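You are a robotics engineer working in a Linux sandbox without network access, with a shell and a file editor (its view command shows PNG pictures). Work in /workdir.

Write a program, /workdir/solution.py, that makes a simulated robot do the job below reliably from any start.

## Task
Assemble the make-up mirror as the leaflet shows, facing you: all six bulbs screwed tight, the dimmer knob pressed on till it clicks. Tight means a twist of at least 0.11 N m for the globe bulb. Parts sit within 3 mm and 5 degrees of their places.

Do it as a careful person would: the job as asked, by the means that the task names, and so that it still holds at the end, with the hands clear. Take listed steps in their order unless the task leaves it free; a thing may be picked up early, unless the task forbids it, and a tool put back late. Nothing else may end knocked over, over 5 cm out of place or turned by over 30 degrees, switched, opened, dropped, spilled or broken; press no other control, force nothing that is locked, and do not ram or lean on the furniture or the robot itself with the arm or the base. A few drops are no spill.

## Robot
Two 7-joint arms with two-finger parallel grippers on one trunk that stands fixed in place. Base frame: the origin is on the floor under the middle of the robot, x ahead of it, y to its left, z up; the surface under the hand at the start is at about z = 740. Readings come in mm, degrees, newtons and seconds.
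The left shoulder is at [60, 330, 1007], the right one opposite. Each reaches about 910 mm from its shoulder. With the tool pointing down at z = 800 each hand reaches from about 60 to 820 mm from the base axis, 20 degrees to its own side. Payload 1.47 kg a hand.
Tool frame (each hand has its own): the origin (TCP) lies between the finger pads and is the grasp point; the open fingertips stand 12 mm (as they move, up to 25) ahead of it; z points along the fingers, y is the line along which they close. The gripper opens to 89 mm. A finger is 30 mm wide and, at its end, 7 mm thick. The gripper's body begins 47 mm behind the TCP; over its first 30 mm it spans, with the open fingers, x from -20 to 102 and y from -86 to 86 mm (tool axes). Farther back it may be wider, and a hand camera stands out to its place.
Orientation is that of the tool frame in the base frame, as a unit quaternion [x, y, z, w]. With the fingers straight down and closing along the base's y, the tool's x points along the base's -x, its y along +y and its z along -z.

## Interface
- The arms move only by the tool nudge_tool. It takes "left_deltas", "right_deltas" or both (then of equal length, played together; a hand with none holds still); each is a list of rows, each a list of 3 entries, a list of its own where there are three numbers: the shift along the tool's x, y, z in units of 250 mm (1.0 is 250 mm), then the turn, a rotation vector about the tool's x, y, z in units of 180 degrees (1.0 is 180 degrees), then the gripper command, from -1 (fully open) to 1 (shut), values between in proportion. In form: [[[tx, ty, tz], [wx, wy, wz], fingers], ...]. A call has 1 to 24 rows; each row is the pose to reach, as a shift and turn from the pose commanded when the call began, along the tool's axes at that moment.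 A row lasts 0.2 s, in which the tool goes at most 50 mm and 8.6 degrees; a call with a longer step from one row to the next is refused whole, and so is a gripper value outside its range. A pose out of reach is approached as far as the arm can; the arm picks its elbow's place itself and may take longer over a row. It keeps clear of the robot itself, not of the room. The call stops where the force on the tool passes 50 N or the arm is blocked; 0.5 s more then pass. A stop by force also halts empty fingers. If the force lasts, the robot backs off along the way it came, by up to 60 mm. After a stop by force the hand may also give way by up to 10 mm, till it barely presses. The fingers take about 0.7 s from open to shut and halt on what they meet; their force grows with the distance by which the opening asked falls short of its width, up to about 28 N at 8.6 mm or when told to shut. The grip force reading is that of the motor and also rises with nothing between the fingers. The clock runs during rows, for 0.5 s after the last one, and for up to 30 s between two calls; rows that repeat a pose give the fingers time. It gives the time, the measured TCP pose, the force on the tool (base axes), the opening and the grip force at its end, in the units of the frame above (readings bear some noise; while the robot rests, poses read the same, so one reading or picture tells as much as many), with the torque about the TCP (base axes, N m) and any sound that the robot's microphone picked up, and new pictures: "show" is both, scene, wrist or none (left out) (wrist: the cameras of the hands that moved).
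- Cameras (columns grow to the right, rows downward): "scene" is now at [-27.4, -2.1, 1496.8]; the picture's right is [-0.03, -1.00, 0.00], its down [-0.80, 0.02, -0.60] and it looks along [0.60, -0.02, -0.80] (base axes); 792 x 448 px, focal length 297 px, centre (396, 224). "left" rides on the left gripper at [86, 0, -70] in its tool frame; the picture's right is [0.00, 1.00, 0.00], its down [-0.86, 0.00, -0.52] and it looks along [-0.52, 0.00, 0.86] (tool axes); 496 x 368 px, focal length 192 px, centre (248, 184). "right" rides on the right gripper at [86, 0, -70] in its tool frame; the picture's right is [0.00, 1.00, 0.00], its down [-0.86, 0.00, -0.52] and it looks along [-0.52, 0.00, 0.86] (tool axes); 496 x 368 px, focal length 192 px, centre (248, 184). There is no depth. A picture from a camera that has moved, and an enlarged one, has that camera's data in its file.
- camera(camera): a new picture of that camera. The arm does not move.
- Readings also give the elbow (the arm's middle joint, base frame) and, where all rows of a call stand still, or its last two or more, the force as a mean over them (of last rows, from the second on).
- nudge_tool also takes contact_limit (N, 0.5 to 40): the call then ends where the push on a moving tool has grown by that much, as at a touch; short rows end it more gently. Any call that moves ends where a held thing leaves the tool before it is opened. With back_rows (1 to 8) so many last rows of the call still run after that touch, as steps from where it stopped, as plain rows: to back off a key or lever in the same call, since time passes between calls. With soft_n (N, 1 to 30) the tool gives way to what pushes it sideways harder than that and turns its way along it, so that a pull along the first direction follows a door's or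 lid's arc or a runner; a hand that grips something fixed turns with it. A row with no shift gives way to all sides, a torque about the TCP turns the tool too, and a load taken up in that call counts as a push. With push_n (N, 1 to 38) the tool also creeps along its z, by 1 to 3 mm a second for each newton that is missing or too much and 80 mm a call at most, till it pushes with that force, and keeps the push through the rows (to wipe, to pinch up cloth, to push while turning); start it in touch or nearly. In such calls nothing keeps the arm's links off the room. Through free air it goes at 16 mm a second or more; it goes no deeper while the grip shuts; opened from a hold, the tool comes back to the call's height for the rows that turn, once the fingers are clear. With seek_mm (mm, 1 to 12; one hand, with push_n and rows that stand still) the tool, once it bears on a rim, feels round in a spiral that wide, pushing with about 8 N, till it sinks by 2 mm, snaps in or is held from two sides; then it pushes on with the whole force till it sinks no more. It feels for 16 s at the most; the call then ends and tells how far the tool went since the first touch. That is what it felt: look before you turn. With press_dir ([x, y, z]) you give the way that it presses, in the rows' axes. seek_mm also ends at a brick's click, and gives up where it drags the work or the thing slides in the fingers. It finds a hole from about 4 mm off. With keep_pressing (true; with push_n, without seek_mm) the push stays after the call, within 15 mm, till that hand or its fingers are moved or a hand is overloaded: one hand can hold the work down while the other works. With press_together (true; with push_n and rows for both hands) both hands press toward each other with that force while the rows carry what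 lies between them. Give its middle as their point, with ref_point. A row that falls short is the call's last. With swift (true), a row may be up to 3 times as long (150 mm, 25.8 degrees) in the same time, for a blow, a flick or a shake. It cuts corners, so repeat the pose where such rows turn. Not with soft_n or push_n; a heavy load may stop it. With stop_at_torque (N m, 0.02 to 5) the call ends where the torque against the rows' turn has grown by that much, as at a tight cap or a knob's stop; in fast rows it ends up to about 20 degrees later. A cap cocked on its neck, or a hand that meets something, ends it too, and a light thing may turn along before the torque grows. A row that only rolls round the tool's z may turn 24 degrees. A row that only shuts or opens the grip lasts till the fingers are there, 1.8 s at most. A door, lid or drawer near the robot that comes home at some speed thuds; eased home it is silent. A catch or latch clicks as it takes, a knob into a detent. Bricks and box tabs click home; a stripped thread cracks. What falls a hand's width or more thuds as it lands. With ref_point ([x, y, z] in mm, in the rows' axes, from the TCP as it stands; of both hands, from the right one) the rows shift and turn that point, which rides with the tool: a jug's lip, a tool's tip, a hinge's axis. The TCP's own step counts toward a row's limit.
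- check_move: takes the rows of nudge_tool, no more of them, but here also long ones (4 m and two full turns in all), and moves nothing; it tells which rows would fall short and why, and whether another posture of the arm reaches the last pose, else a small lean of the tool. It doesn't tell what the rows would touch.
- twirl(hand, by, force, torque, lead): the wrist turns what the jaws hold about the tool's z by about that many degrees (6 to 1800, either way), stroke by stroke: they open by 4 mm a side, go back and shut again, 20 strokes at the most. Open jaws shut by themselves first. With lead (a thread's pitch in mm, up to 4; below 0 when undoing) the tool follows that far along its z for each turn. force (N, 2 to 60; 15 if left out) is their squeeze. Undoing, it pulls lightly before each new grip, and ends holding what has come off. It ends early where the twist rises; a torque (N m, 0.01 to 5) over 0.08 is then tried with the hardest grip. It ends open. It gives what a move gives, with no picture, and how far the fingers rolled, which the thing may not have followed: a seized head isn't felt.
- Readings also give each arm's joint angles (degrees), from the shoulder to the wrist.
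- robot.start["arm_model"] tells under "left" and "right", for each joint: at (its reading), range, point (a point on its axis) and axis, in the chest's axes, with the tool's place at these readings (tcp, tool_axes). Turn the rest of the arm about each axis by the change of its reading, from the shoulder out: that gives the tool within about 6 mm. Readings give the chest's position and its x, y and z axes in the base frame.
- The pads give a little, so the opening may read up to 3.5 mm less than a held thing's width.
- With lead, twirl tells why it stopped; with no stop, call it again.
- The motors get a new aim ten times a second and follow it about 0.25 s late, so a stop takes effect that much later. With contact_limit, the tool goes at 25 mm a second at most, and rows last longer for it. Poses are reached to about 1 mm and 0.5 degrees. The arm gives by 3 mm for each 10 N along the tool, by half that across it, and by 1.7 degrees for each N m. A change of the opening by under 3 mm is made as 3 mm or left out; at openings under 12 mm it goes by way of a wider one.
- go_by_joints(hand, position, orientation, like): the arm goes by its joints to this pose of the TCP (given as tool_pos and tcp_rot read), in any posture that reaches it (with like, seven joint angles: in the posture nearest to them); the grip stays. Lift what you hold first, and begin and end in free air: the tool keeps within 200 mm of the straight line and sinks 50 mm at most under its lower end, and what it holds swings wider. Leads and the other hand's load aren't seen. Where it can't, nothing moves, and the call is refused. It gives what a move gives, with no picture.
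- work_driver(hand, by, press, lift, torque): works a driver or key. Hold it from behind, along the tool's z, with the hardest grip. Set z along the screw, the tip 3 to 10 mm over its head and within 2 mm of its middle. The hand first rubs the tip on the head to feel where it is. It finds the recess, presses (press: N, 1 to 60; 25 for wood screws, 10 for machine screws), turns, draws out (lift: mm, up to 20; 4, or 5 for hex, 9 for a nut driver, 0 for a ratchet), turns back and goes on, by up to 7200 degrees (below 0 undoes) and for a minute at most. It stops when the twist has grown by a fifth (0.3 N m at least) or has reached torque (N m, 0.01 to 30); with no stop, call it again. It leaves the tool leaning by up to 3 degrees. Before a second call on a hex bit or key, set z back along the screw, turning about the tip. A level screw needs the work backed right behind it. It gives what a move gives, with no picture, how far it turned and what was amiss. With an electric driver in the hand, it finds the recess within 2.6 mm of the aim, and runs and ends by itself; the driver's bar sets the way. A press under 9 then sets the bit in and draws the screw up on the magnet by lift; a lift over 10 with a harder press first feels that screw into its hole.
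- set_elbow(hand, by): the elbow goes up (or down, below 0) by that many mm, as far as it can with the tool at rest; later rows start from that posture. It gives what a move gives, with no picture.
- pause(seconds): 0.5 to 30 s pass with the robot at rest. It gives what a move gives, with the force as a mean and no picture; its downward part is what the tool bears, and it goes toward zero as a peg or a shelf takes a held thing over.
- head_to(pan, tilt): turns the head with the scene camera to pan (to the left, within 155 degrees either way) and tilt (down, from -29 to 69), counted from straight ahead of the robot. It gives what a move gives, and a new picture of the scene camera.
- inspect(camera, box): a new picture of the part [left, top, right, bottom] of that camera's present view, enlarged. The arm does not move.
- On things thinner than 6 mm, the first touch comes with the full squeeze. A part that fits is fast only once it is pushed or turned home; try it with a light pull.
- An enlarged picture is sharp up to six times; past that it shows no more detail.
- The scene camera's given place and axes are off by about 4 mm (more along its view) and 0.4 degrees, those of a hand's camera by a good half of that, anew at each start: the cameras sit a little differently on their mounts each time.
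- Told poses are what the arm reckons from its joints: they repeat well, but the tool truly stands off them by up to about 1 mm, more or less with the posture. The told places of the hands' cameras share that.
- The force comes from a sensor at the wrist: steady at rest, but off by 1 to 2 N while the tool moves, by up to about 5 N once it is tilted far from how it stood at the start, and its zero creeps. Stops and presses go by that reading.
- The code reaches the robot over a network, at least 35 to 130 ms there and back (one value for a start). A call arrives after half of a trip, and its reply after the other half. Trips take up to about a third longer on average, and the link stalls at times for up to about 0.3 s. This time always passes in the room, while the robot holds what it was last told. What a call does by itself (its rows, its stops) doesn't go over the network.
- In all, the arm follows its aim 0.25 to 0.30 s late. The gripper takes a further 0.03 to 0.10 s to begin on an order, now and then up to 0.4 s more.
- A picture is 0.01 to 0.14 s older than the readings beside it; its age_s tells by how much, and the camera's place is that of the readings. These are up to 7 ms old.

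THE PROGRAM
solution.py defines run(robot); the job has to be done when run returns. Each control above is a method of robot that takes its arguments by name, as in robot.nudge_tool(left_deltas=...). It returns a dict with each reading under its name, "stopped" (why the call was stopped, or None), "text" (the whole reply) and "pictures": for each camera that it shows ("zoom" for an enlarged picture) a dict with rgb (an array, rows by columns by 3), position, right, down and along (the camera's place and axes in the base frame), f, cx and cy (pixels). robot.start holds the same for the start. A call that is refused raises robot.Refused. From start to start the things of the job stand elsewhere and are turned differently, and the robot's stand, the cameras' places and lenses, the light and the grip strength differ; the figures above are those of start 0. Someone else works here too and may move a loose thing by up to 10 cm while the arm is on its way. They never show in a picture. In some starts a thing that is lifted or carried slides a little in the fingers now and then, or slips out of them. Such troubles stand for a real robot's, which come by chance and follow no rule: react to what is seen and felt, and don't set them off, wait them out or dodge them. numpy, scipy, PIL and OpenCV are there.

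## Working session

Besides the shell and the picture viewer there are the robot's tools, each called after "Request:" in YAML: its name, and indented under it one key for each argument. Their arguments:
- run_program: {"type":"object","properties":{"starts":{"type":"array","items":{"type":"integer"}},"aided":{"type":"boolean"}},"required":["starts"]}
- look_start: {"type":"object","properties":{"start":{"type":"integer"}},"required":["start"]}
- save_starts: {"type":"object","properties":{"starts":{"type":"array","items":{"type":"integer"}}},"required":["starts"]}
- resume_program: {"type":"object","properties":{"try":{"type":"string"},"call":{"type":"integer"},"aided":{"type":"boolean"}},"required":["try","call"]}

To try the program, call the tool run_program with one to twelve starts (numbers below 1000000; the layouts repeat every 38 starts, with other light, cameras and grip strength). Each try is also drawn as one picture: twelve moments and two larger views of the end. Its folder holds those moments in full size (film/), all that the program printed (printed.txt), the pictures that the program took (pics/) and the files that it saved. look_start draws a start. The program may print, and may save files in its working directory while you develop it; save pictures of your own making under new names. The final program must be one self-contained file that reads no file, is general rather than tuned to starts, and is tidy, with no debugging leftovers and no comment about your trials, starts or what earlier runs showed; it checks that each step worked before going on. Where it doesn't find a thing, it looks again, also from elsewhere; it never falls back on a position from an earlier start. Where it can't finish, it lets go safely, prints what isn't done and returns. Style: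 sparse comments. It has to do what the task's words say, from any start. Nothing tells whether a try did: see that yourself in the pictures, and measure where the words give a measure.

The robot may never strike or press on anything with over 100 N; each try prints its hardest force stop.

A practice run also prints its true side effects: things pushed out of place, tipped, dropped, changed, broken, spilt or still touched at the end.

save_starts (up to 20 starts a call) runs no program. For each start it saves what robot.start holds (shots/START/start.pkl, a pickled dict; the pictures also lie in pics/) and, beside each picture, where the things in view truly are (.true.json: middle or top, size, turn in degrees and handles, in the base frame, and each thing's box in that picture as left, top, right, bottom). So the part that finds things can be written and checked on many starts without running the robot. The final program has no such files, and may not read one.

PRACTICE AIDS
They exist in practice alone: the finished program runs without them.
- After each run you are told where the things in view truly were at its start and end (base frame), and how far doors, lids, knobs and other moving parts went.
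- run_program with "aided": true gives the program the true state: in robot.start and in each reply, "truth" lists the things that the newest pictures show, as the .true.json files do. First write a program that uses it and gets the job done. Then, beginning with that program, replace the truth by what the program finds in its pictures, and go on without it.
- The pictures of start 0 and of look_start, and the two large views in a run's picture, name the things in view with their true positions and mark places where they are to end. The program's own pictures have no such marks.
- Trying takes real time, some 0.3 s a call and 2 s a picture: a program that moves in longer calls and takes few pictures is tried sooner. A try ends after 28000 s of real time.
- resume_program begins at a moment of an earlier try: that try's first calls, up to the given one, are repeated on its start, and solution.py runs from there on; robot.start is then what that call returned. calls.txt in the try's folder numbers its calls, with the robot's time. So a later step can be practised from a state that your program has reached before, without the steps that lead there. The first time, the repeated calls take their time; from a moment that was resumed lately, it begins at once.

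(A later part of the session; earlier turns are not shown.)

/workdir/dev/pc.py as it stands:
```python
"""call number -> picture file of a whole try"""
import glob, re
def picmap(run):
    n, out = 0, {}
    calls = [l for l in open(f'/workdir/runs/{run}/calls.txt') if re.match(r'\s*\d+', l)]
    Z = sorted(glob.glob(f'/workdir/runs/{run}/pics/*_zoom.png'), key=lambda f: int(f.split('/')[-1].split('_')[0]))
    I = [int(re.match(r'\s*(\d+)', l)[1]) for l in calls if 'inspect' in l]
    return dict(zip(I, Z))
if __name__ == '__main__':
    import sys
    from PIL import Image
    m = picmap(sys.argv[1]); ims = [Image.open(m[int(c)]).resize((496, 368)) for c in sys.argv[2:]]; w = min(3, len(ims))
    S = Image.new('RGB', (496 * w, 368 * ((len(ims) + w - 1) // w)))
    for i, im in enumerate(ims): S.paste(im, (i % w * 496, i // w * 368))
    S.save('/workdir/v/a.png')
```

```bash
cd /workdir && cat src/c_*.py src/d_*.py src/e_*.py
```

```text
# ---------------------------------------------------------------- pictures

# Weights on a picture's layers (light, red over blue, magenta over green) that tell a thing from its ground.
ANY, GOLD, PINK, WOOD = (0, 0, 0), (0, .6, -.5), (0, 0, 1), (0, 1, 0)
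PALE, DARK, SHADE = (1, -.5, 0), (-.5, -1, 0), (-1, 0, 0)
LAYERS = np.float32([[1 / 3, 1, 1], [1 / 3, 0, -2], [1 / 3, -1, 1]])


def camera_pose(shot):
    return pose(shot['position'], np.array([shot['right'], shot['down'], shot['along']]).T)


class Picture:
    def __init__(self, shot, camera):
        self.camera, self.told = camera, camera_pose(shot)
        self.f, self.middle = shot['f'], np.array([shot['cx'], shot['cy']]) - .5
        self.colours = cv2.GaussianBlur(shot['rgb'].astype('f4'), (0, 0), .8) + 12
        self.layers = np.log(self.colours) @ LAYERS

    @property
    def pose(self):
        return self.told @ twist(self.camera.mount)

    def project(self, points, view=None):
        v = apply(inv(self.pose) if view is None else view, points)
        return self.middle + self.f * v[..., :2] / np.maximum(v[..., 2:], 1)

    def shows(self, pixels, border=3):
        return ((pixels > border) & (pixels < np.array(self.layers.shape[1::-1]) - 1 - border)).all(-1)

    def at(self, pixels, plain=False):
        grid = np.ascontiguousarray(pixels, 'f4').reshape(len(pixels), -1, 2)
        values = cv2.remap(self.colours if plain else self.layers, grid, None, cv2.INTER_LINEAR, borderMode=cv2.BORDER_REPLICATE)
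        return values.reshape(*pixels.shape[:-1], 3)

    def edges_near(self, pixels, normals, kinds, window):
        """How far along each normal the best edge of its kind lies, and its strength."""
        s = np.arange(-window - 1.5, window + 1.6, .5)
        strips = sum(self.at(pixels[:, None] + normals[:, None] * s[:, None] + d * normals[:, None, ::-1] * [1, -1], True)
                     for d in (-1.5, 0, 1.5))
        strips = strips / strips.mean(1, keepdims=True) @ LAYERS
        strength, s = contrast(strips[:, :-4] - strips[:, 4:], kinds), s[2:-2]
        i = (np.tanh(strength / .6) * np.exp(-.5 * (s / window) ** 2))[:, 1:-1].argmax(1) + 1
        n = np.arange(len(i))
        for _ in range(2):
            i = np.clip(i + np.sign(strength[n, i + 1] - strength[n, i - 1]).astype(int) *
                        (strength[n, i] < np.maximum(strength[n, i - 1], strength[n, i + 1])), 1, len(s) - 2)
        a, b, c = strength[n, i - 1], strength[n, i], strength[n, i + 1]
        return s[i] + .25 * np.clip((a - c) / np.minimum(a - 2 * b + c, -1e-6), -2, 2), b

    def scale(self, point):
        """Pixels to the mm at this point."""
        return self.f / max(apply(inv(self.pose), point)[2], 20)

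    def on_plane(self, pixel, point, normal=Z):
        T = self.pose
        ray = T[:3, :3] @ np.r_[(pixel - self.middle) / self.f, 1]
        return T[:3, 3] + ray * ((point - T[:3, 3]) @ normal) / (ray @ normal)

    def from_above(self, centre, reach, cell):
        """The points of a level grid, what the picture shows there, and which of them it shows."""
        s = np.arange(-reach, reach + 1, cell)
        points = np.asarray(centre) + np.dstack([*np.meshgrid(s, s, indexing='ij'), np.zeros((len(s), len(s)))])
        pixels = self.project(points)
        return points, self.at(pixels), self.shows(pixels)

    def trace(self, edges, T):
        """Where a thing's edges fall: those in view, their pixels and their outward normals."""
        view = inv(self.pose) @ T
        u, along, out = (self.project(edges[:, :3] + .1 * d, view) for d in (0, edges[:, 3:6], edges[:, 6:9]))
        normals = unit((along - u)[:, ::-1] * [1, -1])
        normals *= np.sign(((out - u) * normals).sum(1))[:, None]
        ok = self.shows(u)
        return edges[ok], u[ok], normals[ok]

    def eye(self, T):
        return apply(inv(T), self.pose[:3, 3])


class Camera:
    """A camera, with the correction found for how it sits on its mount."""

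    def __init__(self, job, name, carrier):
        self.job, self.name, self.carrier = job, name, carrier
        self.lens = job.state['pictures'][name]
        self.size = np.array(self.lens['rgb'].shape[1::-1])
        self.offset = inv(carrier()) @ camera_pose(self.lens)
        self.mount = np.zeros(6)

    def pixels(self, points):
        v = apply(inv(self.carrier() @ self.offset), points)
        return [self.lens['cx'], self.lens['cy']] + self.lens['f'] * v[..., :2] / np.maximum(v[..., 2:], 20)

    def zoom(self, middle, half):
        middle = np.clip(middle, half, self.size - half)
        box = [int(round(b)) for b in np.r_[middle - half, middle + half]]
        return self.job.call('inspect', camera=self.name, box=box)['pictures']['zoom']

    def look(self, points, margin):
        """A picture enlarged to show these points and so many mm round them."""
        u = self.pixels(np.reshape(points, (-1, 1, 3)) + margin * np.vstack([np.eye(3), -np.eye(3)])).reshape(-1, 2)
        u = np.clip(u, 0, self.size)
        part = np.clip((np.ptp(u, axis=0) / self.size).max(), 1 / 6, 1)
        return Picture(self.zoom((u.min(0) + u.max(0)) / 2, self.size * part / 2), self)

    def overview(self, points):
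        """One sharp picture of these points, put together from four enlarged ones."""
        u = np.clip(self.pixels(points), 0, self.size)
        low, span = u.min(0), np.ptp(u, axis=0)
        half = self.size * min((span / self.size).max() / 4 + .005, .5)
        shots = [self.zoom(low + span * corner, half) for corner in ([.25, .25], [.75, .25], [.25, .75], [.75, .75])]
        f = shots[0]['f']
        k = f / self.lens['f']
        middle = ([self.lens['cx'], self.lens['cy']] - low) * k
        canvas = np.zeros((*(span[::-1] * k).astype(int), 3), np.uint8)
        for shot in shots:
            s = f / shot['f']
            place = np.c_[s * np.eye(2), middle - .5 - s * (np.array([shot['cx'], shot['cy']]) - .5)]
            cv2.warpAffine(np.ascontiguousarray(shot['rgb'], np.uint8), place, canvas.shape[1::-1], canvas,
                           borderMode=cv2.BORDER_TRANSPARENT)
        return Picture({**shots[0], 'rgb': canvas, 'cx': middle[0], 'cy': middle[1]}, self)


# Edges are rows of: point, direction along the edge, direction out of the thing, layer weights.

def edge_rows(points, along, out, kind):
    points = np.asarray(points, float)
    return np.hstack([points, *(np.broadcast_to(v, points.shape) for v in (along, out, kind))])


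def spokes(n):
    a = np.arange(n) * 2 * np.pi / n
    return np.c_[np.cos(a), np.sin(a), np.zeros(n)]


def line(a, b, out, kind, n=6):
    a, b = np.array(a, float), np.array(b, float)
    return edge_rows(a + (b - a) * np.linspace(.1, .9, n)[:, None], unit(b - a), out, kind)


def ring(centre, radius, kind, n=24, sense=1):
    out = spokes(n)
    return edge_rows(centre + radius * out, np.cross(Z, out), sense * out, kind)


def oblong(centre, half, kind, n=6, sense=1):
    return np.vstack([line(centre + (out + side) * (*half, 0), centre + (out - side) * (*half, 0), sense * out, kind, n)
                      for out, side in ((X, Y), (-X, Y), (Y, X), (-Y, X))])


def drum(eye, centre, radius, height, kind, n=24):
    """The outline of an upright cylinder whose top has this centre."""
    top, foot = ring(centre, radius, kind, n), ring(centre - height * Z, radius, kind, n)
    facing = ((eye - top[:, :3]) * top[:, 6:9]).sum(1) > 0
    rows = [top[~facing], foot[facing]]
    off = (eye - centre) * [1, 1, 0]
    if norm(off) > 3 * radius and norm(off) * height > .3 * radius * abs(eye[2] - centre[2]):
        cos = radius / norm(off)
        for s in (1, -1):
            out = unit(off) * cos + s * np.cross(Z, unit(off)) * np.sqrt(1 - cos ** 2)
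            rows.append(line(centre + radius * out, centre + radius * out - height * Z, out, kind, 3))
    return np.vstack(rows)


def block(eye, centre, half, kind, n=6, rounding=0):
    """The outline of a box."""
    centre, half, rows = np.array(centre, float), np.array(half, float), []
    for a, b, c in ((X, Y, Z), (Y, Z, X), (Z, X, Y)):
        for u, v in ((a, b), (a, -b), (-a, b), (-a, -b)):
            middle = centre + (u + v) * (half - rounding)
            if ((eye - middle) @ u > 0) != ((eye - middle) @ v > 0):
                out = unit(np.cross(c, eye - middle))
                out *= np.sign(out @ (u + v))
                middle += rounding * out
                rows.append(line(middle - c * half, middle + c * half, out, kind, max(2, int(n * (c @ half) / half.max()))))
    return np.vstack(rows)


def hoop(eye, centre, radius, thickness, kind, n=24):
    """Both outlines of a ring of round section."""
    rows = []
    for sense in (1, -1):
        e = ring(centre, radius, kind, n)
        out = unit(np.cross(e[:, 3:6], eye - e[:, :3]))
        out *= sense * np.sign((out * e[:, 6:9]).sum(1))[:, None]
        rows.append(edge_rows(e[:, :3] + thickness * out, e[:, 3:6], out, kind))
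    return np.vstack(rows)


def ball(eye, radius, kind, n=32):
    view = pointing((0, 0, 0), eye, np.cross(eye, (.3, .5, .1)))
    sink = radius ** 2 / norm(eye)
    out = apply(view, spokes(n))
    return edge_rows(sink * unit(eye) + np.sqrt(radius ** 2 - sink ** 2) * out, np.cross(unit(eye), out), out, kind)


def contrast(difference, kinds):
    """How much a step in the layers, from outside to inside, looks like each edge."""
    kinds = kinds.reshape(len(kinds), *[1] * (difference.ndim - 2), 3).astype('f4')
    return np.where(kinds.any(-1), (difference * kinds).sum(-1), norm(difference * np.float32([1, .7, .5])))


def match(picture, outline, poses, reach, cell=2):
    """The best of these poses, each tried shifted in its own plane: (score from 0 to 1, pose)."""
    best = (-1, poses[0])
    k = picture.scale(poses[0][:3, 3])
    s = np.arange(-(reach // cell), reach // cell + 1) * cell * k
    shifts = np.dstack(np.meshgrid(s, s)).reshape(-1, 2).astype('f4')
    for T in poses:
        every = outline(picture.eye(T))
        edges, u, normals = picture.trace(every, T)
        if len(edges) < max(6, .4 * len(every)):
            continue
        inner, outer = (picture.at((u + d * normals).astype('f4')[:, None] + shifts) for d in np.array([-1, 1]) * max(1.5, .8 * cell * k))
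        scores = np.tanh(contrast(inner - outer, edges[:, 9:]) / .3).sum(0) / max(len(edges), .75 * len(every))
        if scores.max() > best[0]:
            best = (scores.max(), T, shifts[scores.argmax()])
    if len(best) == 2:
        return best
    score, T, moved = best
    return score, pose(picture.on_plane(picture.project(T[:3, 3]) + moved, T[:3, 3], T[:3, 2]), T[:3, :3])


def evidence(picture, outline, T):
    """How much more the picture speaks for a thing's edges than against them."""
    edges, u, normals = picture.trace(outline(picture.eye(T)), T)
    if not len(edges):
        return 0
    step = normals * max(1.5, picture.scale(T[:3, 3]))
    return (np.tanh(contrast(picture.at(u - step) - picture.at(u + step), edges[:, 9:]) / .25) - .4).sum()


def fit(pictures, outline, T, spread, slack=3., mount=None):
    """Refines a pose till the outline lies on the pictures' edges: (share of it that does, pose).

    spread holds the pose's doubt along and about its own axes; mount, if given, that of the camera's mount."""
    camera, share = pictures[0].camera, 0
    doubt = np.r_[spread, np.zeros(6) if mount is None else mount]
    free, values, first = np.flatnonzero(doubt), np.zeros(12), camera.mount
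    for narrowing in (1, .8, .6, .4, .25, .15, 0, 0):
        now, rows, hits = T @ twist(values[:6]), [np.c_[np.diag(1 / doubt[free]), -values[free] / doubt[free]]], []
        for picture in pictures:
            edges, u, normals = picture.trace(outline(picture.eye(now)), now)
            if len(edges) < 6:
                continue
            k = picture.scale(now[:3, 3])
            close = max(1.2, .35 * k)
            window = max(2 * close, slack * narrowing * k)
            miss, strength = picture.edges_near(u, normals, edges[:, 9:], window)
            weight = np.clip(strength / .15 - .3, 0, 1) / (1 + (2.5 * miss / window) ** 2) / close
            hits.append((np.abs(miss) < close) & (strength > .06))
            slopes = []
            for step in np.eye(12)[free] * .05:
                lens = picture.told @ twist(picture.camera.mount + step[6:] * (picture.camera is camera))
                view = inv(lens) @ T @ twist(values[:6] + step[:6])
                slopes.append(((picture.project(edges[:, :3], view) - u) * normals).sum(1) / .05)
            rows.append(np.column_stack(slopes + [miss]) * weight[:, None])
        if not hits:
            break
        rows = np.vstack(rows)
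        values[free] += np.linalg.lstsq(rows[:, :-1], rows[:, -1], rcond=None)[0]
        camera.mount, share = first + values[6:], np.concatenate(hits).mean()
    return share, T @ twist(values[:6])


def blobs(picture, kind, radius, centre, reach, count):
    """Places on a level plane where the picture stands out from its surroundings."""
    cell = max(2, radius / 10)
    points, layers, seen = picture.from_above(centre, reach + 2 * radius, cell)
    value = layers @ np.float32(kind)
    value = cv2.GaussianBlur(value, (0, 0), .55 * radius / cell) - cv2.GaussianBlur(value, (0, 0), 1.3 * radius / cell)
    size = int(radius / cell) | 1
    peaks = (value >= cv2.dilate(value, np.ones((size, size)))) & seen & (norm(points - centre) < reach) & (value > .02)
    return points[peaks][np.argsort(-value[peaks])][:count]


# ---------------------------------------------------------------- the parts

BOARD_TOP, HOLDER_TOP, FRAME_REST = TABLE + 8, TABLE + 21, TABLE + 41
TABLE_HALF, TABLE_DEPTH = 615, 820

# The frame's origin is the middle of its plate: x across, y up, z out of its face.
SOCKETS = np.array([(x, y, 25.) for y in (90, 0, -90) for x in (-74, 74)])
TONGUE_END = np.array([0, -182., 0])
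# The foot's origin is under its middle: x to its right, y to its back.
SLOT, RING, SHAFT = np.array([0, 29, 54.]), np.array([-60, -18.2, 20]), np.array([66, -22, 20.])
SEATS = {'knob': shift(SHAFT + 19 * Z), 'dish': shift(RING + 26 * Z), 'frame': pose((0, 29, 204), np.array([X, Z, -Y]).T)}
# A board's origin is the middle of its floor; y points to the side with the holders.
HOLDERS = np.array([(x, 30, 13.) for x in (-75, -15, 45)])
# A bulb's origin is the centre of its globe; z points to its base.
GLOBE, BULB_TIP = 20., 41.

SHAPES = {
    'bulb': [(shift(0, 0, 0), (0, 0, 0), GLOBE), (shift(0, 0, 19), (0, 0, 0), 10.5), (shift(0, 0, 31), (0, 0, 4), 7)],
    'knob': [(shift(0, 0, -9), (13, 9), 0)],
    'dish': [(shift(0, 0, -13), (28, 13), 0)],
    'foot': [(shift(0, 0, 10), (100, 57.5, 10), 0), (shift(SLOT - 17 * Z), (33, 17, 17), 0),
             (shift(RING + 2.5 * Z), (25, 2.5), 0), (shift(SHAFT + 7 * Z), (3, 7), 0)],
    'frame': [(shift(0, 0, 0), (98, 120, 9), 0), (shift(0, -151, 0), (23, 31, 9), 0)]
    + [(shift(s - 8 * Z), (11, 8), 0) for s in SOCKETS],
    'rest': [(shift(0, -35, -35), (95, 155, 6), 0)] + [(shift(0, y, -21), (88, 13, 12), 0) for y in (95, -92)],
    'board': [(shift(0, 0, -2.5), (110, 75, 5.5), 0)],
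    'holder': [(shift(0, 0, -6.5), (13.7, 6.5), 0)],
    'leaflet': [(turn(Y, 20) @ shift(15, 0, 142), (15, 212, 142), 0), (shift(145, 0, 130), (55, 212, 135), 0)],
}


def socket_outline(eye, n=16):
    return drum(eye, np.zeros(3), 11.05, 13.7, GOLD, n)


def mouth_outline(eye):
    """A socket seen from close by."""
    near = unit(eye * [1, 1, 0])
    lip, floor = ring(-1.4 * Z, 7.4, GOLD, 24, -1), ring(-14.4 * Z, 7.4, GOLD, 24, -1)
    return np.vstack([drum(eye, -.4 * Z, 11.5, 13.6, GOLD, 32), ring(np.zeros(3), 8.7, ANY, 24),
                      lip[lip[:, :3] @ near > 4], floor[floor[:, :3] @ near < -4]])


def collar_outline(out):
    """What is seen of a socket past a bulb whose globe stands so far out."""
    def outline(eye):
        rows = np.vstack([drum(eye, -.4 * Z, 11.5, 13.6, GOLD, 40), ring(np.zeros(3), 8.7, ANY, 32)])
        return rows[~behind_bulb(out * Z + rows[:, :3] * [1, 1, -1], out * Z + eye * [1, 1, -1], .8)]
    return outline


def frame_outline(eye, n=16):
    return np.vstack([socket_outline(eye - s, n) + np.r_[s, np.zeros(9)] for s in SOCKETS])


def foot_outline(eye):
    dots = [ring(SHAFT + 18.5 * heading(210 - 40 * k), .5 + .18 * k, SHADE, 4) for k in range(3, 7)]
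    return np.vstack([oblong(SLOT, (32.8, 16.9), GOLD, 6), oblong(SLOT, (23.6, 9.7), SHADE, 5),
                      hoop(eye, RING + 2.8 * Z, 22.5, 2.3, GOLD, 16), block(eye, (0, 0, 10), (100, 57.5, 10), PALE, 12, 3)]
                     + dots * int(norm(eye) < 400))


def knob_outline(eye):
    rim = ring(-2.2 * Z, 13, np.add(GOLD, (.6, 0, 0)), 32)
    return np.vstack([rim] + [ring(np.zeros(3), 11.6, ANY, 16)] * int(norm(eye) < 400))


def chamfer_outline(eye):
    """The knob seen from close by, over any ground."""
    rim = ring(-2.2 * Z, 13, ANY, 24)
    return np.vstack([rim[(rim[:, 6:9] + .6 * Z) @ unit(eye) > .2], ring(np.zeros(3), 11.6, ANY, 32)])


def dish_outline(eye):
    return np.vstack([drum(eye, np.zeros(3), 28, 16, PINK, 32), ring(np.zeros(3), 24.2, ANY, 16)])


def tongue_outline(eye):
    return np.vstack([line((23 * s, -182, 9), (23 * s, -122, 9), s * X, PALE, 8) for s in (1, -1)]
                     + [line((-23, -182, 9), (23, -182, 9), -Y, PALE, 6)])


def holder_outline(eye):
    return np.vstack([ring(np.zeros(3), 7.7, SHADE, 20), ring(np.zeros(3), 13.7, ANY, 20)])


def board_outline(eye):
    return block(eye, (0, 0, -2.5), (110, 75, 5.5), DARK, 14)


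def table_outline(eye):
    return oblong(np.array([TABLE_DEPTH / 2, 0, 0]), (TABLE_DEPTH / 2, TABLE_HALF), WOOD, 30)


def leaflet_outline(eye):
    return np.vstack([line((0, -210, 0), (0, 210, 0), -X, PALE, 24)] +
                     [line((0, 210 * s, 0), (22, 210 * s, 60), s * Y, PALE, 5) for s in (1, -1)])


def globe_outline(eye):
    return ball(eye, GLOBE, PALE)


def limb_outline(eye):
    """A globe seen from close by, where its shaded parts may be darker than the ground."""
    return ball(eye, GLOBE, ANY, 48)


def lamps_outline(eye):
    """The six globes of the finished frame, about the end of its tongue."""
    rows = [ball(eye - centre, GLOBE, ANY) + np.r_[centre, np.zeros(9)] for centre in SOCKETS - TONGUE_END + 27.5 * Z]
    return np.vstack([edges[edges[:, 8] > -.3] for edges in rows])


def behind_bulb(points, eye, margin):
    way = points[:, None] + unit(eye - points[:, None]) * np.arange(1, 60, 1.5)[:, None]
    body = np.interp(way[..., 2], [15, 16, 21, 26.4, 26.5, 39, 42, 43], [0, 12, 9.5, 9, 6.4, 6.4, 0, -1])
    return ((norm(way) < GLOBE + margin / 2) | (norm(way[..., :2]) < body + margin)).any(1)


def bulb_outline(eye):
    near = unit(eye * [1, 1, 0] + 1e-6)
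    side, rows = np.cross(Z, near), []
    for r0, h0, r1, h1, kind, n in ((12, 16, 9.5, 21, PALE, 3), (9.5, 21, 9, 26.5, PALE, 4), (6.4, 27, 6.4, 38.5, ANY, 5)):
        cos = (r0 - (r0 - r1) / (h1 - h0) * (eye[2] - h0)) / (eye @ near)
        for out in [cos * near + s * np.sqrt(1 - cos ** 2) * side for s in (1, -1) if abs(cos) < .9]:
            rows.append(line(r0 * out + h0 * Z, r1 * out + h1 * Z, out, kind, n))
    rim, joint = ring(26.5 * Z, 9, PALE, 24), ring(26.5 * Z, 6.4, PALE, 16, -1)
    if eye[2] < 26.5:
        rows.append(rim[rim[:, :3] @ near > 1])
    else:
        rows += [rim[rim[:, :3] @ near < -1], joint[joint[:, :3] @ near > 1]]
    dome = ball(eye - 35.6 * Z, 6.8, ANY, 20) + np.r_[35.6 * Z, np.zeros(9)]
    rows = np.vstack([ball(eye, GLOBE, PALE, 40), *rows, dome[dome[:, 2] > 38.5]])
    return rows[~behind_bulb(rows[:, :3], eye, -.3) & ((rows[:, 2] < 15.5) | (norm(rows[:, :3]) > GLOBE + .1))]


def held_outline(eye):
    """A bulb seen past its globe."""
    near, rows = unit(eye * [1, 1, 0]), []
    for radius, height, least, most in ((8.95, 26.5, .5, 2), (6.05, 39.45, .5, 2), (6.75, 38.2, -.1, .5)):
        rim = ring(height * Z, radius, ANY, 40)
        rows.append(rim[(rim[:, 6:9] @ near > least) & (rim[:, 6:9] @ near < most)])
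    rows = np.vstack(rows)
    return np.vstack([limb_outline(eye), rows[~behind_bulb(rows[:, :3], eye, -2)]])


# ---------------------------------------------------------------- finding things

def best(found):
    return max(found, key=lambda f: f[0], default=(0, None))


def spun(point, yaws, anchor=(0, 0, 0)):
    return [shift(point) @ turn(Z, yaw) @ shift(np.negative(anchor)) for yaw in yaws]


def within(T, half, points):
    return (np.abs(apply(inv(T), points)[..., :2]) < half).all(-1)


def level(point, z):
    return np.array([point[0], point[1], z])


def settle(picture, outline, T, yaw=2):
    """Refines the pose of something that stands level at a known height."""
    return fit([picture], outline, T, (5, 5, .3, .05, .05, yaw), 4)


def find_table(picture):
    """The middle of the table's front edge."""
    point = np.array([280, 0, TABLE])
    for way in (Y, X, Y):
        point = max((point + s * way for s in range(-260, 261, 3)), key=lambda p: evidence(picture, table_outline, shift(p)))
    return point


def find_cloth(picture, centre, reach):
    """Boxes round large pink heaps."""
    points, layers, seen = picture.from_above(level(centre, TABLE + 20), reach, 8)
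    pink = layers @ np.float32(PINK)
    count, labels = cv2.connectedComponents(((pink > np.median(pink[seen]) + .45) & seen).astype('u1'))
    heaps = [points[labels == i] for i in range(1, count) if (labels == i).sum() > 130]
    return [(shift((h.min(0) + h.max(0)) / 2), (*np.ptp(h, axis=0)[:2] / 2, 50), 0) for h in heaps]


def find_frame(picture, centre, reach):
    spots = blobs(picture, GOLD, 9, level(centre, FRAME_REST + 19), reach + 120, 20)
    layout, guesses = SOCKETS * [1, 1, 0], []
    for a in spots:
        for b in spots[np.abs(norm(spots - a) - 90) < 8]:
            yaw = np.degrees(np.arctan2(*(a - b)[1::-1])) - 90
            for socket in layout[:4]:
                T = spun(level(a, FRAME_REST), [yaw], socket)[0]
                misses = norm(apply(T, layout)[:, None, :2] - spots[:, :2]).min(1)
                guesses.append((np.exp(-(misses / 10) ** 2).sum(), T))
    score, T = best(match(picture, frame_outline, [T @ turn(Z, a) for a in (-2, 0, 2)], 8)
                    for _, T in sorted(guesses, key=lambda g: -g[0])[:6])
    if T is None:
        return score, T
    T = settle(picture, frame_outline, T)[1]
    return score, best((match(picture, tongue_outline, [F], 2)[0], F) for F in (T, T @ turn(Z, 180)))[1]


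def find_foot(picture, centre, reach, free):
    spots = [p for p in blobs(picture, GOLD, 20, level(centre, TABLE + 42), reach + 30, 12) if free(p)][:4]
    score, T = best(match(picture, foot_outline, spun(p, range(0, 360, 10), SLOT - 12 * Z), 16, 4) for p in spots)
    if T is None:
        return score, T
    score, T = match(picture, foot_outline, [T @ turn(Z, a) for a in range(-8, 9, 2)], 8)
    return score, settle(picture, foot_outline, T)[1]


def find_boards(picture, centre, reach, free):
    found = []
    for p in [p for p in blobs(picture, DARK, 60, level(centre, BOARD_TOP), reach, 12) if free(p)][:5]:
        score, T = match(picture, board_outline, spun(p, range(-90, 90, 6)), 60, 6)
        for span, cell in ((45, 3), (8, 2)):
            score, T = match(picture, board_outline, [T @ turn(Z, a) for a in range(-4, 5, 2)], span, cell)
        if score > .52:
            found.append((score, settle(picture, board_outline, T)[1]))
    return distinct(found, 140)[:2]


def holders_on(picture, board):
    """The three holders' mouths, whichever way round the board lies."""
    def score(places):
        return sum(match(picture, holder_outline, [shift(p)], 2, 1)[0] for p in places)
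    return max((apply(board, HOLDERS * [a, b, 1]) for a in (1, -1) for b in (1, -1)), key=score)


def find_leaflet(picture, centre, reach):
    score, T = best(match(picture, leaflet_outline, spun(level(centre, TABLE) + (x, y, 0), range(-24, 25, 4)), 48, 8)
                    for x in range(0, reach, 100) for y in range(-reach, reach + 1, 100))
    return match(picture, leaflet_outline, [T @ turn(Z, a) for a in range(-4, 5)], 16)


def find_round(picture, outline, kind, radius, top, centre, reach, free):
    spots = [p for p in blobs(picture, kind, radius, level(centre, top - 3), reach, 16) if free(p)][:6]
    cell = min(2, 3 / picture.scale(centre))
    return best(match(picture, outline, [shift(level(p, top))], .7 * radius, cell) for p in spots)


def find_globes(picture, centre, reach, free):
    spots = [p for p in blobs(picture, PALE, GLOBE, level(centre, TABLE + 27), reach, 60) if free(p)]
    eye = picture.pose[:3, 3]
    found = [match(picture, globe_outline, [shift(p + unit(eye - p) * d) for d in (0, -8, 10, 22)], 14) for p in spots]
    return distinct([f for f in found if f[0] > .4], 30)


def distinct(found, apart):
    kept = []
    for score, T in sorted(found, key=lambda f: -f[0]):
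        if all(norm(T[:3, 3] - K[:3, 3]) > apart for _, K in kept):
            kept.append((score, T))
    return kept


def bulb_at(centre, axis):
    return pointing(centre, axis, np.cross(axis, (.1, .2, 1)))


def fit_globe(picture, centre):
    """Refines a globe's place: (share of its outline that fits, centre)."""
    view = pointing(centre, centre - picture.pose[:3, 3], X + .3 * Y)
    share, T = fit([picture], globe_outline, view, (4, 4, 15, 0, 0, 0), 3.5)
    return share, T[:3, 3]


def bulb_axis(views, guess=None):
    """The way from globe to base that suits these (picture, globe centre) best: (score, axis)."""
    def score(axis):
        return sum(evidence(picture, bulb_outline, bulb_at(centre, axis)) for picture, centre in views)

    def around(axis, step, n):
        T = bulb_at(np.zeros(3), axis)
        return [(T @ twist((0, 0, 0, a * step, b * step, 0)))[:3, 2] for a in range(-n, n + 1) for b in range(-n, n + 1)]

    axes = around(guess, 8, 2) if guess is not None else [
        heading(a) * np.sin(t) - Z * np.cos(t) for t in np.radians([0, 18, 36, 54, 70, 85, 100, 115, 130, 150])
        for a in np.linspace(0, 360, int(1 + 40 * np.sin(t)), endpoint=False)]
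    leads = sorted(axes, key=score)[-3:]
    return best((score(a), a) for lead in leads for a in around(lead, 3, 2))


def fit_bulb(picture, T, doubt=6):
    return fit([picture], bulb_outline, T, (2, 2, 2, doubt, doubt, 0), 2.5)


def fit_limb(picture, T, reach=12):
    """Finds a globe that lies close before the camera; its turn stays."""
    view = pointing(T[:3, 3], T[:3, 3] - picture.pose[:3, 3], picture.pose[:3, 0])
    axis = T[:3, 2] @ view[:3, :3]

    def outline(eye):
        rows = ball(eye, GLOBE, ANY, 64)
        return rows[rows[:, 6:9] @ axis < .75]

    guesses = [view] + [match(picture, outline, [view @ shift(0, 0, d)], reach, .7)[1] for d in range(-reach, reach + 1, 3)]
    share, view = max((fit([picture], outline, guess, (2, 2, 4, 0, 0, 0), 1.2) for guess in guesses),
                      key=lambda f: f[0] - .012 * norm(f[1][:3, 3] - T[:3, 3]))
    return share, pose(view[:3, 3], T[:3, :3])


def fit_carried(picture, T):
    """Finds a bulb that is held from the side."""
    share, T = fit_limb(picture, T)
    return share, fit([picture], lambda eye: bulb_outline(eye) * (np.arange(12) < 9), T, (.2, .2, .2, 6, 6, 0), 2.5)[1]


def fit_held(picture, T):
    """Finds a bulb that is held end on."""
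    T = fit_limb(picture, T)[1]
    leans = [T @ twist((0, 0, 0, a, b, 0)) for a in np.arange(-12, 13, 1.5) for b in np.arange(-12, 13, 1.5)]
    tips = distinct([(evidence(picture, held_outline, L), L @ shift(40 * Z)) for L in leans], 2.5)[:4]
    found = [fit([picture], held_outline, L, (1, 1, 1, 3, 3, 0), 1) for L in [T] + [tip @ shift(-40 * Z) for _, tip in tips]]
    return max(found, key=lambda f: f[0] - .004 * angle(f[1][:3, 2], T[:3, 2]))


def fit_collar(picture, B):
    """Finds the socket that a bulb points into: (share of it that fits, how far the globe stands out)."""
    def collar(out):
        return B @ shift(0, 0, out) @ turn(X, 180)
    out = max(np.arange(25, 47, .5), key=lambda out: match(picture, collar_outline(out), [collar(out)], 1, .5)[0])
    M = match(picture, collar_outline(out), [collar(out)], 2, .5)[1]
    share, M = fit([picture], collar_outline(out), M, (1, 1, 2, 0, 0, 0), 1.2)
    return share, apply(inv(B), picture.on_plane(picture.project(M[:3, 3]), B[:3, 3], B[:3, 0]))[2]


def pointer_yaw(picture, T):
    """The knob's pose, turned so that its y runs along the dark pointer."""
    along, across = np.linspace(4.5, 10, 12), np.linspace(-2.2, 2.2, 23)
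    T = min((T @ turn(Z, yaw) for yaw in range(0, 360, 3)),
            key=lambda K: picture.at(picture.project(apply(K, np.outer(along, Y))))[..., 0].sum())
    light = picture.at(picture.project(apply(T, along[:, None, None] * Y + across[:, None] * X)), True).sum(-1)
    dark = np.maximum(0, (light[:, [0, -1]].min(1) + light.min(1))[:, None] / 2 - light) + 1e-6
    slope = np.polyfit(along, dark @ across / dark.sum(1), 1)[0]
    return T @ turn(Z, -np.degrees(np.clip(slope, -.15, .15)))


def fit_foot(picture, T):
    return settle(picture, foot_outline, T)


def fit_dish(picture, T):
    return fit([picture], dish_outline, T, (3, 3, 1.5, 3, 3, 0), 4)


def fit_knob(picture, T):
    guesses = T, match(picture, chamfer_outline, [T], 9, .6)[1]
    share, T = best(fit([picture], chamfer_outline, guess, (3, 3, 1, 1.5, 1.5, 0), 1.5) for guess in guesses)
    return share, pointer_yaw(picture, T)
```

```bash
cd /workdir && python3 dev/an.py 037_start92 3 | cut -c1-260 | head -60; grep -n "#61[5-9] \|#62[0-4] " runs/037_start92/log.txt | cut -c1-200
```

```text
===== 037_start92
      #111 t=155.7 nudg8 L contact_limit=5 p=[564.7 202.0 777.8] F=[0.5 0.4 0.0] op=66.8 
      #112 t=157.0 nudg1 L  p=[565.6 202.1 777.7] F=[0.4 0.4 -0.1] op=0.0 
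      #113 t=158.5 nudg1 L  p=[565.5 202.2 777.6] F=[0.3 0.4 -0.1] op=67.2 
Setback: the fingers missed the dish.
      #615 t=941.6 go_b R like=[-66 61 110 125 -61 94 93] off=3 p=[462.5 -221.9 946.1] F=[-0.3 -0.6 -0.4] op=49.2 q=[-67 58 110 125 -60 91 92] 
      #616 t=942.9 go_b R like=[-77 60 91 118 -62 77 80] off=4 p=[540.2 -357.6 866.7] F=[0.3 0.1 -0.7] op=49.2 q=[-77 56 89 118 -59 74 78] 
      #617 t=944.0 nudg2 R  p=[540.3 -358.3 866.6] F=[0.0 -0.1 -0.4] op=49.2 
Setback: the bulb is not where it was.
  forces [(10.6, '#59'), (10.6, '#61'), (10.9, '#60')] off [(14, '#369'), (14, '#497'), (27, '#370')]
  knob ['F=[0.8 -1.3 12.1]', 'F=[2.6 -2.3 16.2]'] lean ['5.03', '0.86']
736:#615 t=941.6 go_b R like=[-66 61 110 125 -61 94 93] off=3 p=[462.5 -221.9 946.1] F=[-0.3 -0.6 -0.4] T=[0.09 -0.05 0.03] op=49.2 q=[-67 58 110 125 -60 91 92] 
737:#616 t=942.9 go_b R like=[-77 60 91 118 -62 77 80] off=4 p=[540.2 -357.6 866.7] F=[0.3 0.1 -0.7] T=[0.00 0.03 0.01] op=49.2 q=[-77 56 89 118 -59 74 78] 
738:#617 t=944.0 nudg2 R  p=[540.3 -358.3 866.6] F=[0.0 -0.1 -0.4] T=[0.03 -0.02 0.00] op=49.2 q=[-77 55 89 118 -60 74 79] 
745:#619 t=945.4 go_b R like=[-72 43 85 115 -57 75 73] off=3 p=[548.7 -380.1 892.0] F=[0.3 0.0 -0.9] T=[-0.02 0.04 0.01] op=49.2 q=[-72 46 87 115 -59 78 74] 
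746:#620 t=947.0 go_b R like=[-51 17 58 120 -39 82 49] off=4 p=[453.7 -415.6 889.9] F=[0.0 -0.5 -1.0] T=[-0.04 0.10 0.00] op=49.2 q=[-48 15 54 120 -38 81 48] 
747:#621 t=948.5 go_b R like=[-30 -13 29 125 -20 87 24] off=1 p=[385.8 -419.5 1000.9] F=[-0.1 -0.2 -0.9] T=[-0.04 0.07 0.02] op=49.2 q=[-28 -13 28 125 -20 87 25] 
748:#622 t=950.0 go_b R like=[-8 -42 0 130 0 92 0] off=0 p=[316.6 -366.3 1102.4] F=[0.0 -0.4 -0.8] T=[0.05 -0.02 0.01] op=49.2 q=[-8 -42 -0 130 0 92 0] 
```

```bash
cd /workdir && python3 dev/pc.py 037_start92 618; sed -n 720,775p runs/037_start92/log.txt | cut -c1-190; grep -n "bulb.* at .*err" runs/037_start92/log.txt | tail -30 | cut -c1-160
```

```text
#604 t=925.5 nudg18 R stop_at_torque=0.12 p=[543.6 -162.8 854.1] F=[0.6 0.4 -0.7] T=[0.21 -0.17 0.10] op=38.8 q=[-14 30 43 151 -157 92 146] stopped in row 17 (right hand): the torque grew by
#605 t=926.6 nudg2 R  p=[543.5 -162.9 853.9] F=[0.4 -0.2 -0.9] T=[-0.12 -0.16 -0.01] op=38.8 q=[-15 30 43 151 -158 92 148] 
#606 t=928.5 nudg2 R  p=[543.7 -162.9 854.4] F=[1.0 0.2 -1.0] T=[-0.15 -0.02 -0.06] op=38.8 q=[-15 30 44 151 -158 92 150] 
#607 t=929.6 nudg2 R  p=[543.7 -162.5 855.1] F=[0.7 0.6 -1.2] T=[-0.14 -0.01 -0.05] op=38.8 q=[-16 30 44 151 -158 92 153] 
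#608 t=930.6 nudg2 R  p=[543.5 -162.3 855.4] F=[2.1 1.4 -2.2] T=[-0.15 -0.03 -0.02] op=38.8 q=[-17 31 45 151 -158 92 156] 
#609 t=931.7 nudg2 R  p=[544.5 -163.7 854.3] F=[2.4 -1.8 -2.8] T=[-0.48 -0.02 -0.17] op=38.8 q=[-17 31 45 151 -158 92 158] 
#610 t=933.6 nudg1 R  p=[543.5 -162.3 855.1] F=[0.7 -0.2 -0.8] T=[0.05 -0.13 -0.02] op=49.2 q=[-17 32 45 151 -158 94 159] 
#611 t=934.9 nudg3 R  p=[478.1 -163.2 855.7] F=[0.9 0.0 -0.6] T=[0.04 -0.12 -0.04] op=49.2 q=[-16 28 51 161 -150 101 162] 
   tighten: turned 1079
== saved c611 at call 611
    knob at [554.4 -155.2 769.7] err [1.4 -1.2 -0.3] yaw -89.8/-89.0 tilt 0.0/0 (#601)
>> fit_bulb
>> take right bulb 21
#612 t=937.3 go_b R like=[-28 41 77 151 -121 105 144] off=3 p=[476.9 -161.7 870.2] F=[0.6 0.1 -0.2] T=[0.05 -0.02 -0.08] op=49.2 q=[-27 38 76 151 -119 103 145] 
#613 t=938.8 go_b R like=[-41 53 103 141 -91 109 126] off=3 p=[436.2 -159.3 915.3] F=[0.7 -0.2 -0.3] T=[0.06 0.02 -0.03] op=49.2 q=[-42 50 103 142 -90 106 126] 
#614 t=940.2 go_b R like=[-53 65 129 132 -62 113 108] off=3 p=[365.1 -164.8 1017.5] F=[0.7 -0.4 -0.5] T=[0.07 0.06 0.01] op=49.2 q=[-55 63 129 132 -61 111 106] 
#615 t=941.6 go_b R like=[-66 61 110 125 -61 94 93] off=3 p=[462.5 -221.9 946.1] F=[-0.3 -0.6 -0.4] T=[0.09 -0.05 0.03] op=49.2 q=[-67 58 110 125 -60 91 92] 
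#616 t=942.9 go_b R like=[-77 60 91 118 -62 77 80] off=4 p=[540.2 -357.6 866.7] F=[0.3 0.1 -0.7] T=[0.00 0.03 0.01] op=49.2 q=[-77 56 89 118 -59 74 78] 
#617 t=944.0 nudg2 R  p=[540.3 -358.3 866.6] F=[0.0 -0.1 -0.4] T=[0.03 -0.02 0.00] op=49.2 q=[-77 55 89 118 -60 74 79] 
!! take: the bulb is not where it was
!! fit_bulb: the bulb is not where it was
Setback: the bulb is not where it was.
>> clear_hand left
>> clear_hand right
>> survey
#619 t=945.4 go_b R like=[-72 43 85 115 -57 75 73] off=3 p=[548.7 -380.1 892.0] F=[0.3 0.0 -0.9] T=[-0.02 0.04 0.01] op=49.2 q=[-72 46 87 115 -59 78 74] 
#620 t=947.0 go_b R like=[-51 17 58 120 -39 82 49] off=4 p=[453.7 -415.6 889.9] F=[0.0 -0.5 -1.0] T=[-0.04 0.10 0.00] op=49.2 q=[-48 15 54 120 -38 81 48] 
#621 t=948.5 go_b R like=[-30 -13 29 125 -20 87 24] off=1 p=[385.8 -419.5 1000.9] F=[-0.1 -0.2 -0.9] T=[-0.04 0.07 0.02] op=49.2 q=[-28 -13 28 125 -20 87 25] 
#622 t=950.0 go_b R like=[-8 -42 0 130 0 92 0] off=0 p=[316.6 -366.3 1102.4] F=[0.0 -0.4 -0.8] T=[0.05 -0.02 0.01] op=49.2 q=[-8 -42 -0 130 0 92 0] 
    bulb 27 at [605.0 -360.4 778.3] err [3.0 -2.4 0.3] yaw -26.6/155.0 tilt 0.0/0 (#628)
    bulb 28 at [513.3 -398.5 757.3] err [0.3 -0.5 -20.7] yaw -26.6/169.0 tilt 0.0/180 (#628)
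== saved c628 at call 628
    knob at [554.4 -155.2 769.7] err [1.4 -1.2 -0.3] yaw -89.8/-89.0 tilt 0.0/0 (#628)
>> fit_bulb
>> look_round right
#629 t=954.8 go_b R like=[-28 -36 25 133 -4 74 27] off=1 p=[392.8 -377.2 1063.9] F=[-0.1 -0.2 -0.4] T=[0.01 -0.02 0.03] op=49.2 q=[-28 -36 24 133 -4 74 28] 
#630 t=956.2 go_b R like=[-49 -30 50 136 -7 56 55] off=1 p=[456.4 -382.1 996.7] F=[0.5 -0.3 -0.7] T=[0.01 0.05 0.00] op=49.2 q=[-48 -29 49 136 -9 57 56] 
#631 t=957.6 go_b R like=[-70 -24 75 139 -11 39 82] off=0 p=[499.4 -363.8 913.4] F=[0.2 0.1 -0.3] T=[0.00 0.01 0.01] op=49.2 q=[-70 -23 75 139 -12 39 82] 
#632 t=958.7 nudg2 R  p=[499.3 -363.1 913.4] F=[0.3 -0.2 -0.6] T=[0.01 0.02 0.01] op=88.8 q=[-70 -24 75 139 -12 39 82] 
    bulb 27 at [601.8 -359.2 779.1] err [-0.2 -1.2 1.1] yaw -26.6/155.0 tilt 0.0/0 (#635)
    bulb 28 at [507.3 -396.9 757.4] err [-5.7 1.1 -20.6] yaw 51.6/169.0 tilt 32.5/180 (#635)
>> look_round right
#636 t=962.1 go_b R like=[-77 -21 96 137 -40 48 106] off=3 p=[494.3 -318.3 893.3] F=[0.1 -0.1 -0.2] T=[0.02 0.02 0.03] op=88.8 q=[-76 -23 95 137 -37 47 104] 
    bulb 27 at [601.7 -359.5 779.1] err [-0.3 -1.5 1.1] yaw -26.6/155.0 tilt 0.0/0 (#639)
    bulb 28 at [512.5 -408.1 760.5] err [-0.5 -10.1 -17.5] yaw -177.0/169.0 tilt 56.8/180 (#639)
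>> look_round right
#640 t=965.7 nudg5 R  p=[545.6 -366.1 911.8] F=[0.1 -0.3 -0.5] T=[0.01 0.04 0.02] op=88.8 q=[-116 -21 117 116 -9 58 63] 
    bulb 27 at [601.8 -359.1 778.9] err [-0.2 -1.1 0.9] yaw -26.6/155.0 tilt 0.0/0 (#643)
    bulb 28 at [504.9 -400.9 759.5] err [-8.1 -2.9 -18.5] yaw 97.9/169.0 tilt 50.6/180 (#643)
>> stand_bulb right bulb 28
>> take right bulb 28
#644 t=970.0 go_b R like=[-118 -33 111 113 9 66 84] off=1 p=[523.3 -391.2 886.1] F=[0.5 -0.8 -0.6] T=[0.05 0.12 -0.03] op=88.8 q=[-119 -32 112 113 9 66 84] 
#645 t=971.2 go_b R like=[-121 -44 106 110 28 73 105] off=2 p=[518.4 -396.4 866.3] F=[0.1 0.0 -0.4] T=[-0.04 0.05 0.02] op=88.8 q=[-120 -46 105 109 29 74 104] 
#646 t=972.5 go_b R like=[-124 -56 101 106 46 81 126] off=1 p=[533.7 -392.9 847.6] F=[-0.2 -0.3 -0.7] T=[0.00 0.01 0.00] op=88.8 q=[-123 -56 100 106 46 81 125] 
#647 t=973.6 nudg2 R  p=[533.8 -391.7 846.4] F=[0.1 -0.3 -0.5] T=[0.01 0.03 0.00] op=50.8 q=[-123 -56 100 106 46 81 125] 
#649 t=974.7 nudg1 R  p=[524.4 -395.4 811.3] F=[-0.2 -0.1 -0.5] T=[-0.01 0.00 0.02] op=50.8 q=[-124 -58 103 110 50 77 124] 
255:    bulb 25 at [541.2 122.2 840.9] err [-1.8 -1.8 0.9] yaw 3.3/32.0 tilt 2.7/9 (#197)
268:    bulb 26 at [703.3 64.9 765.4] err [0.3 -0.1 -0.6] yaw -166.7/74.0 tilt 127.2/123 (#210)
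283:    bulb 26 at [702.7 62.6 818.0] err [0.7 -0.4 -1.0] yaw -164.0/70.0 tilt 123.0/122 (#221)
287:    bulb 26 at [464.6 333.9 816.7] err [-0.4 0.9 -0.3] yaw -122.3/25.0 tilt 68.6/68 (#223)
294:    bulb 26 at [468.1 336.0 756.3] err [0.1 0.0 0.3] yaw -135.0/27.0 tilt 70.2/70 (#230)
310:    bulb 26 at [468.7 336.0 810.8] err [-0.3 -0.0 -0.2] yaw -134.6/28.0 tilt 68.5/70 (#242)
314:    bulb 26 at [600.6 121.5 838.4] err [-0.4 -2.5 1.4] yaw 3.4/137.0 tilt 0.7/1 (#244)
327:    bulb 22 at [479.1 -317.9 764.2] err [-0.9 -1.9 0.2] yaw -47.2/18.0 tilt 70.7/70 (#257)
338:    bulb 22 at [479.0 -316.9 820.0] err [-1.0 -0.9 0.0] yaw -46.7/15.0 tilt 71.8/70 (#264)
342:    bulb 22 at [480.2 -355.8 837.9] err [-0.8 -0.8 0.9] yaw 3.4/79.0 tilt 0.7/2 (#266)
351:    bulb 21 at [679.2 -368.4 754.1] err [1.2 0.6 -5.9] yaw 113.3/-57.0 tilt 65.2/92 (#276)
352:    bulb 24 at [636.1 -430.1 764.2] err [-0.9 -2.1 0.2] yaw -66.1/54.0 tilt 71.9/72 (#276)
363:    bulb 24 at [636.2 -429.7 819.8] err [-0.8 -1.7 0.8] yaw -66.8/51.0 tilt 74.7/72 (#283)
367:    bulb 24 at [600.6 -357.2 837.8] err [-0.4 -0.2 0.8] yaw 63.4/155.0 tilt 0.4/3 (#285)
386:    bulb 21 at [679.2 -368.2 809.2] err [1.2 0.8 -5.8] yaw 113.9/-58.0 tilt 64.7/91 (#300)
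395:    bulb 21 at [540.3 -358.1 839.3] err [-1.7 -6.1 0.3] yaw -26.5/113.0 tilt 1.5/27 (#307)
749:    bulb 27 at [605.0 -360.4 778.3] err [3.0 -2.4 0.3] yaw -26.6/155.0 tilt 0.0/0 (#628)
750:    bulb 28 at [513.3 -398.5 757.3] err [0.3 -0.5 -20.7] yaw -26.6/169.0 tilt 0.0/180 (#628)
759:    bulb 27 at [601.8 -359.2 779.1] err [-0.2 -1.2 1.1] yaw -26.6/155.0 tilt 0.0/0 (#635)
760:    bulb 28 at [507.3 -396.9 757.4] err [-5.7 1.1 -20.6] yaw 51.6/169.0 tilt 32.5/180 (#635)
763:    bulb 27 at [601.7 -359.5 779.1] err [-0.3 -1.5 1.1] yaw -26.6/155.0 tilt 0.0/0 (#639)
764:    bulb 28 at [512.5 -408.1 760.5] err [-0.5 -10.1 -17.5] yaw -177.0/169.0 tilt 56.8/180 (#639)
767:    bulb 27 at [601.8 -359.1 778.9] err [-0.2 -1.1 0.9] yaw -26.6/155.0 tilt 0.0/0 (#643)
768:    bulb 28 at [504.9 -400.9 759.5] err [-8.1 -2.9 -18.5] yaw 97.9/169.0 tilt 50.6/180 (#643)
782:    bulb 28 at [504.3 -400.3 814.2] err [-7.7 -2.3 -18.8] yaw 96.6/169.0 tilt 47.9/179 (#653)
786:    bulb 28 at [540.9 -358.1 838.4] err [5.9 5.9 -18.6] yaw 123.5/-170.0 tilt 2.8/132 (#655)
796:    bulb 27 at [601.8 -359.3 778.5] err [-0.2 -1.3 0.5] yaw -26.6/155.0 tilt 0.0/0 (#666)
797:    bulb 29 at [531.7 -438.6 764.6] err [0.7 -1.6 0.6] yaw 68.3/-123.0 tilt 69.5/69 (#666)
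812:    bulb 29 at [531.9 -438.7 819.3] err [0.9 -1.7 0.3] yaw 67.1/-121.0 tilt 68.3/70 (#677)
818:    bulb 29 at [480.9 -359.0 837.4] err [0.9 0.0 0.4] yaw 123.4/-77.0 tilt 1.7/1 (#681)
```

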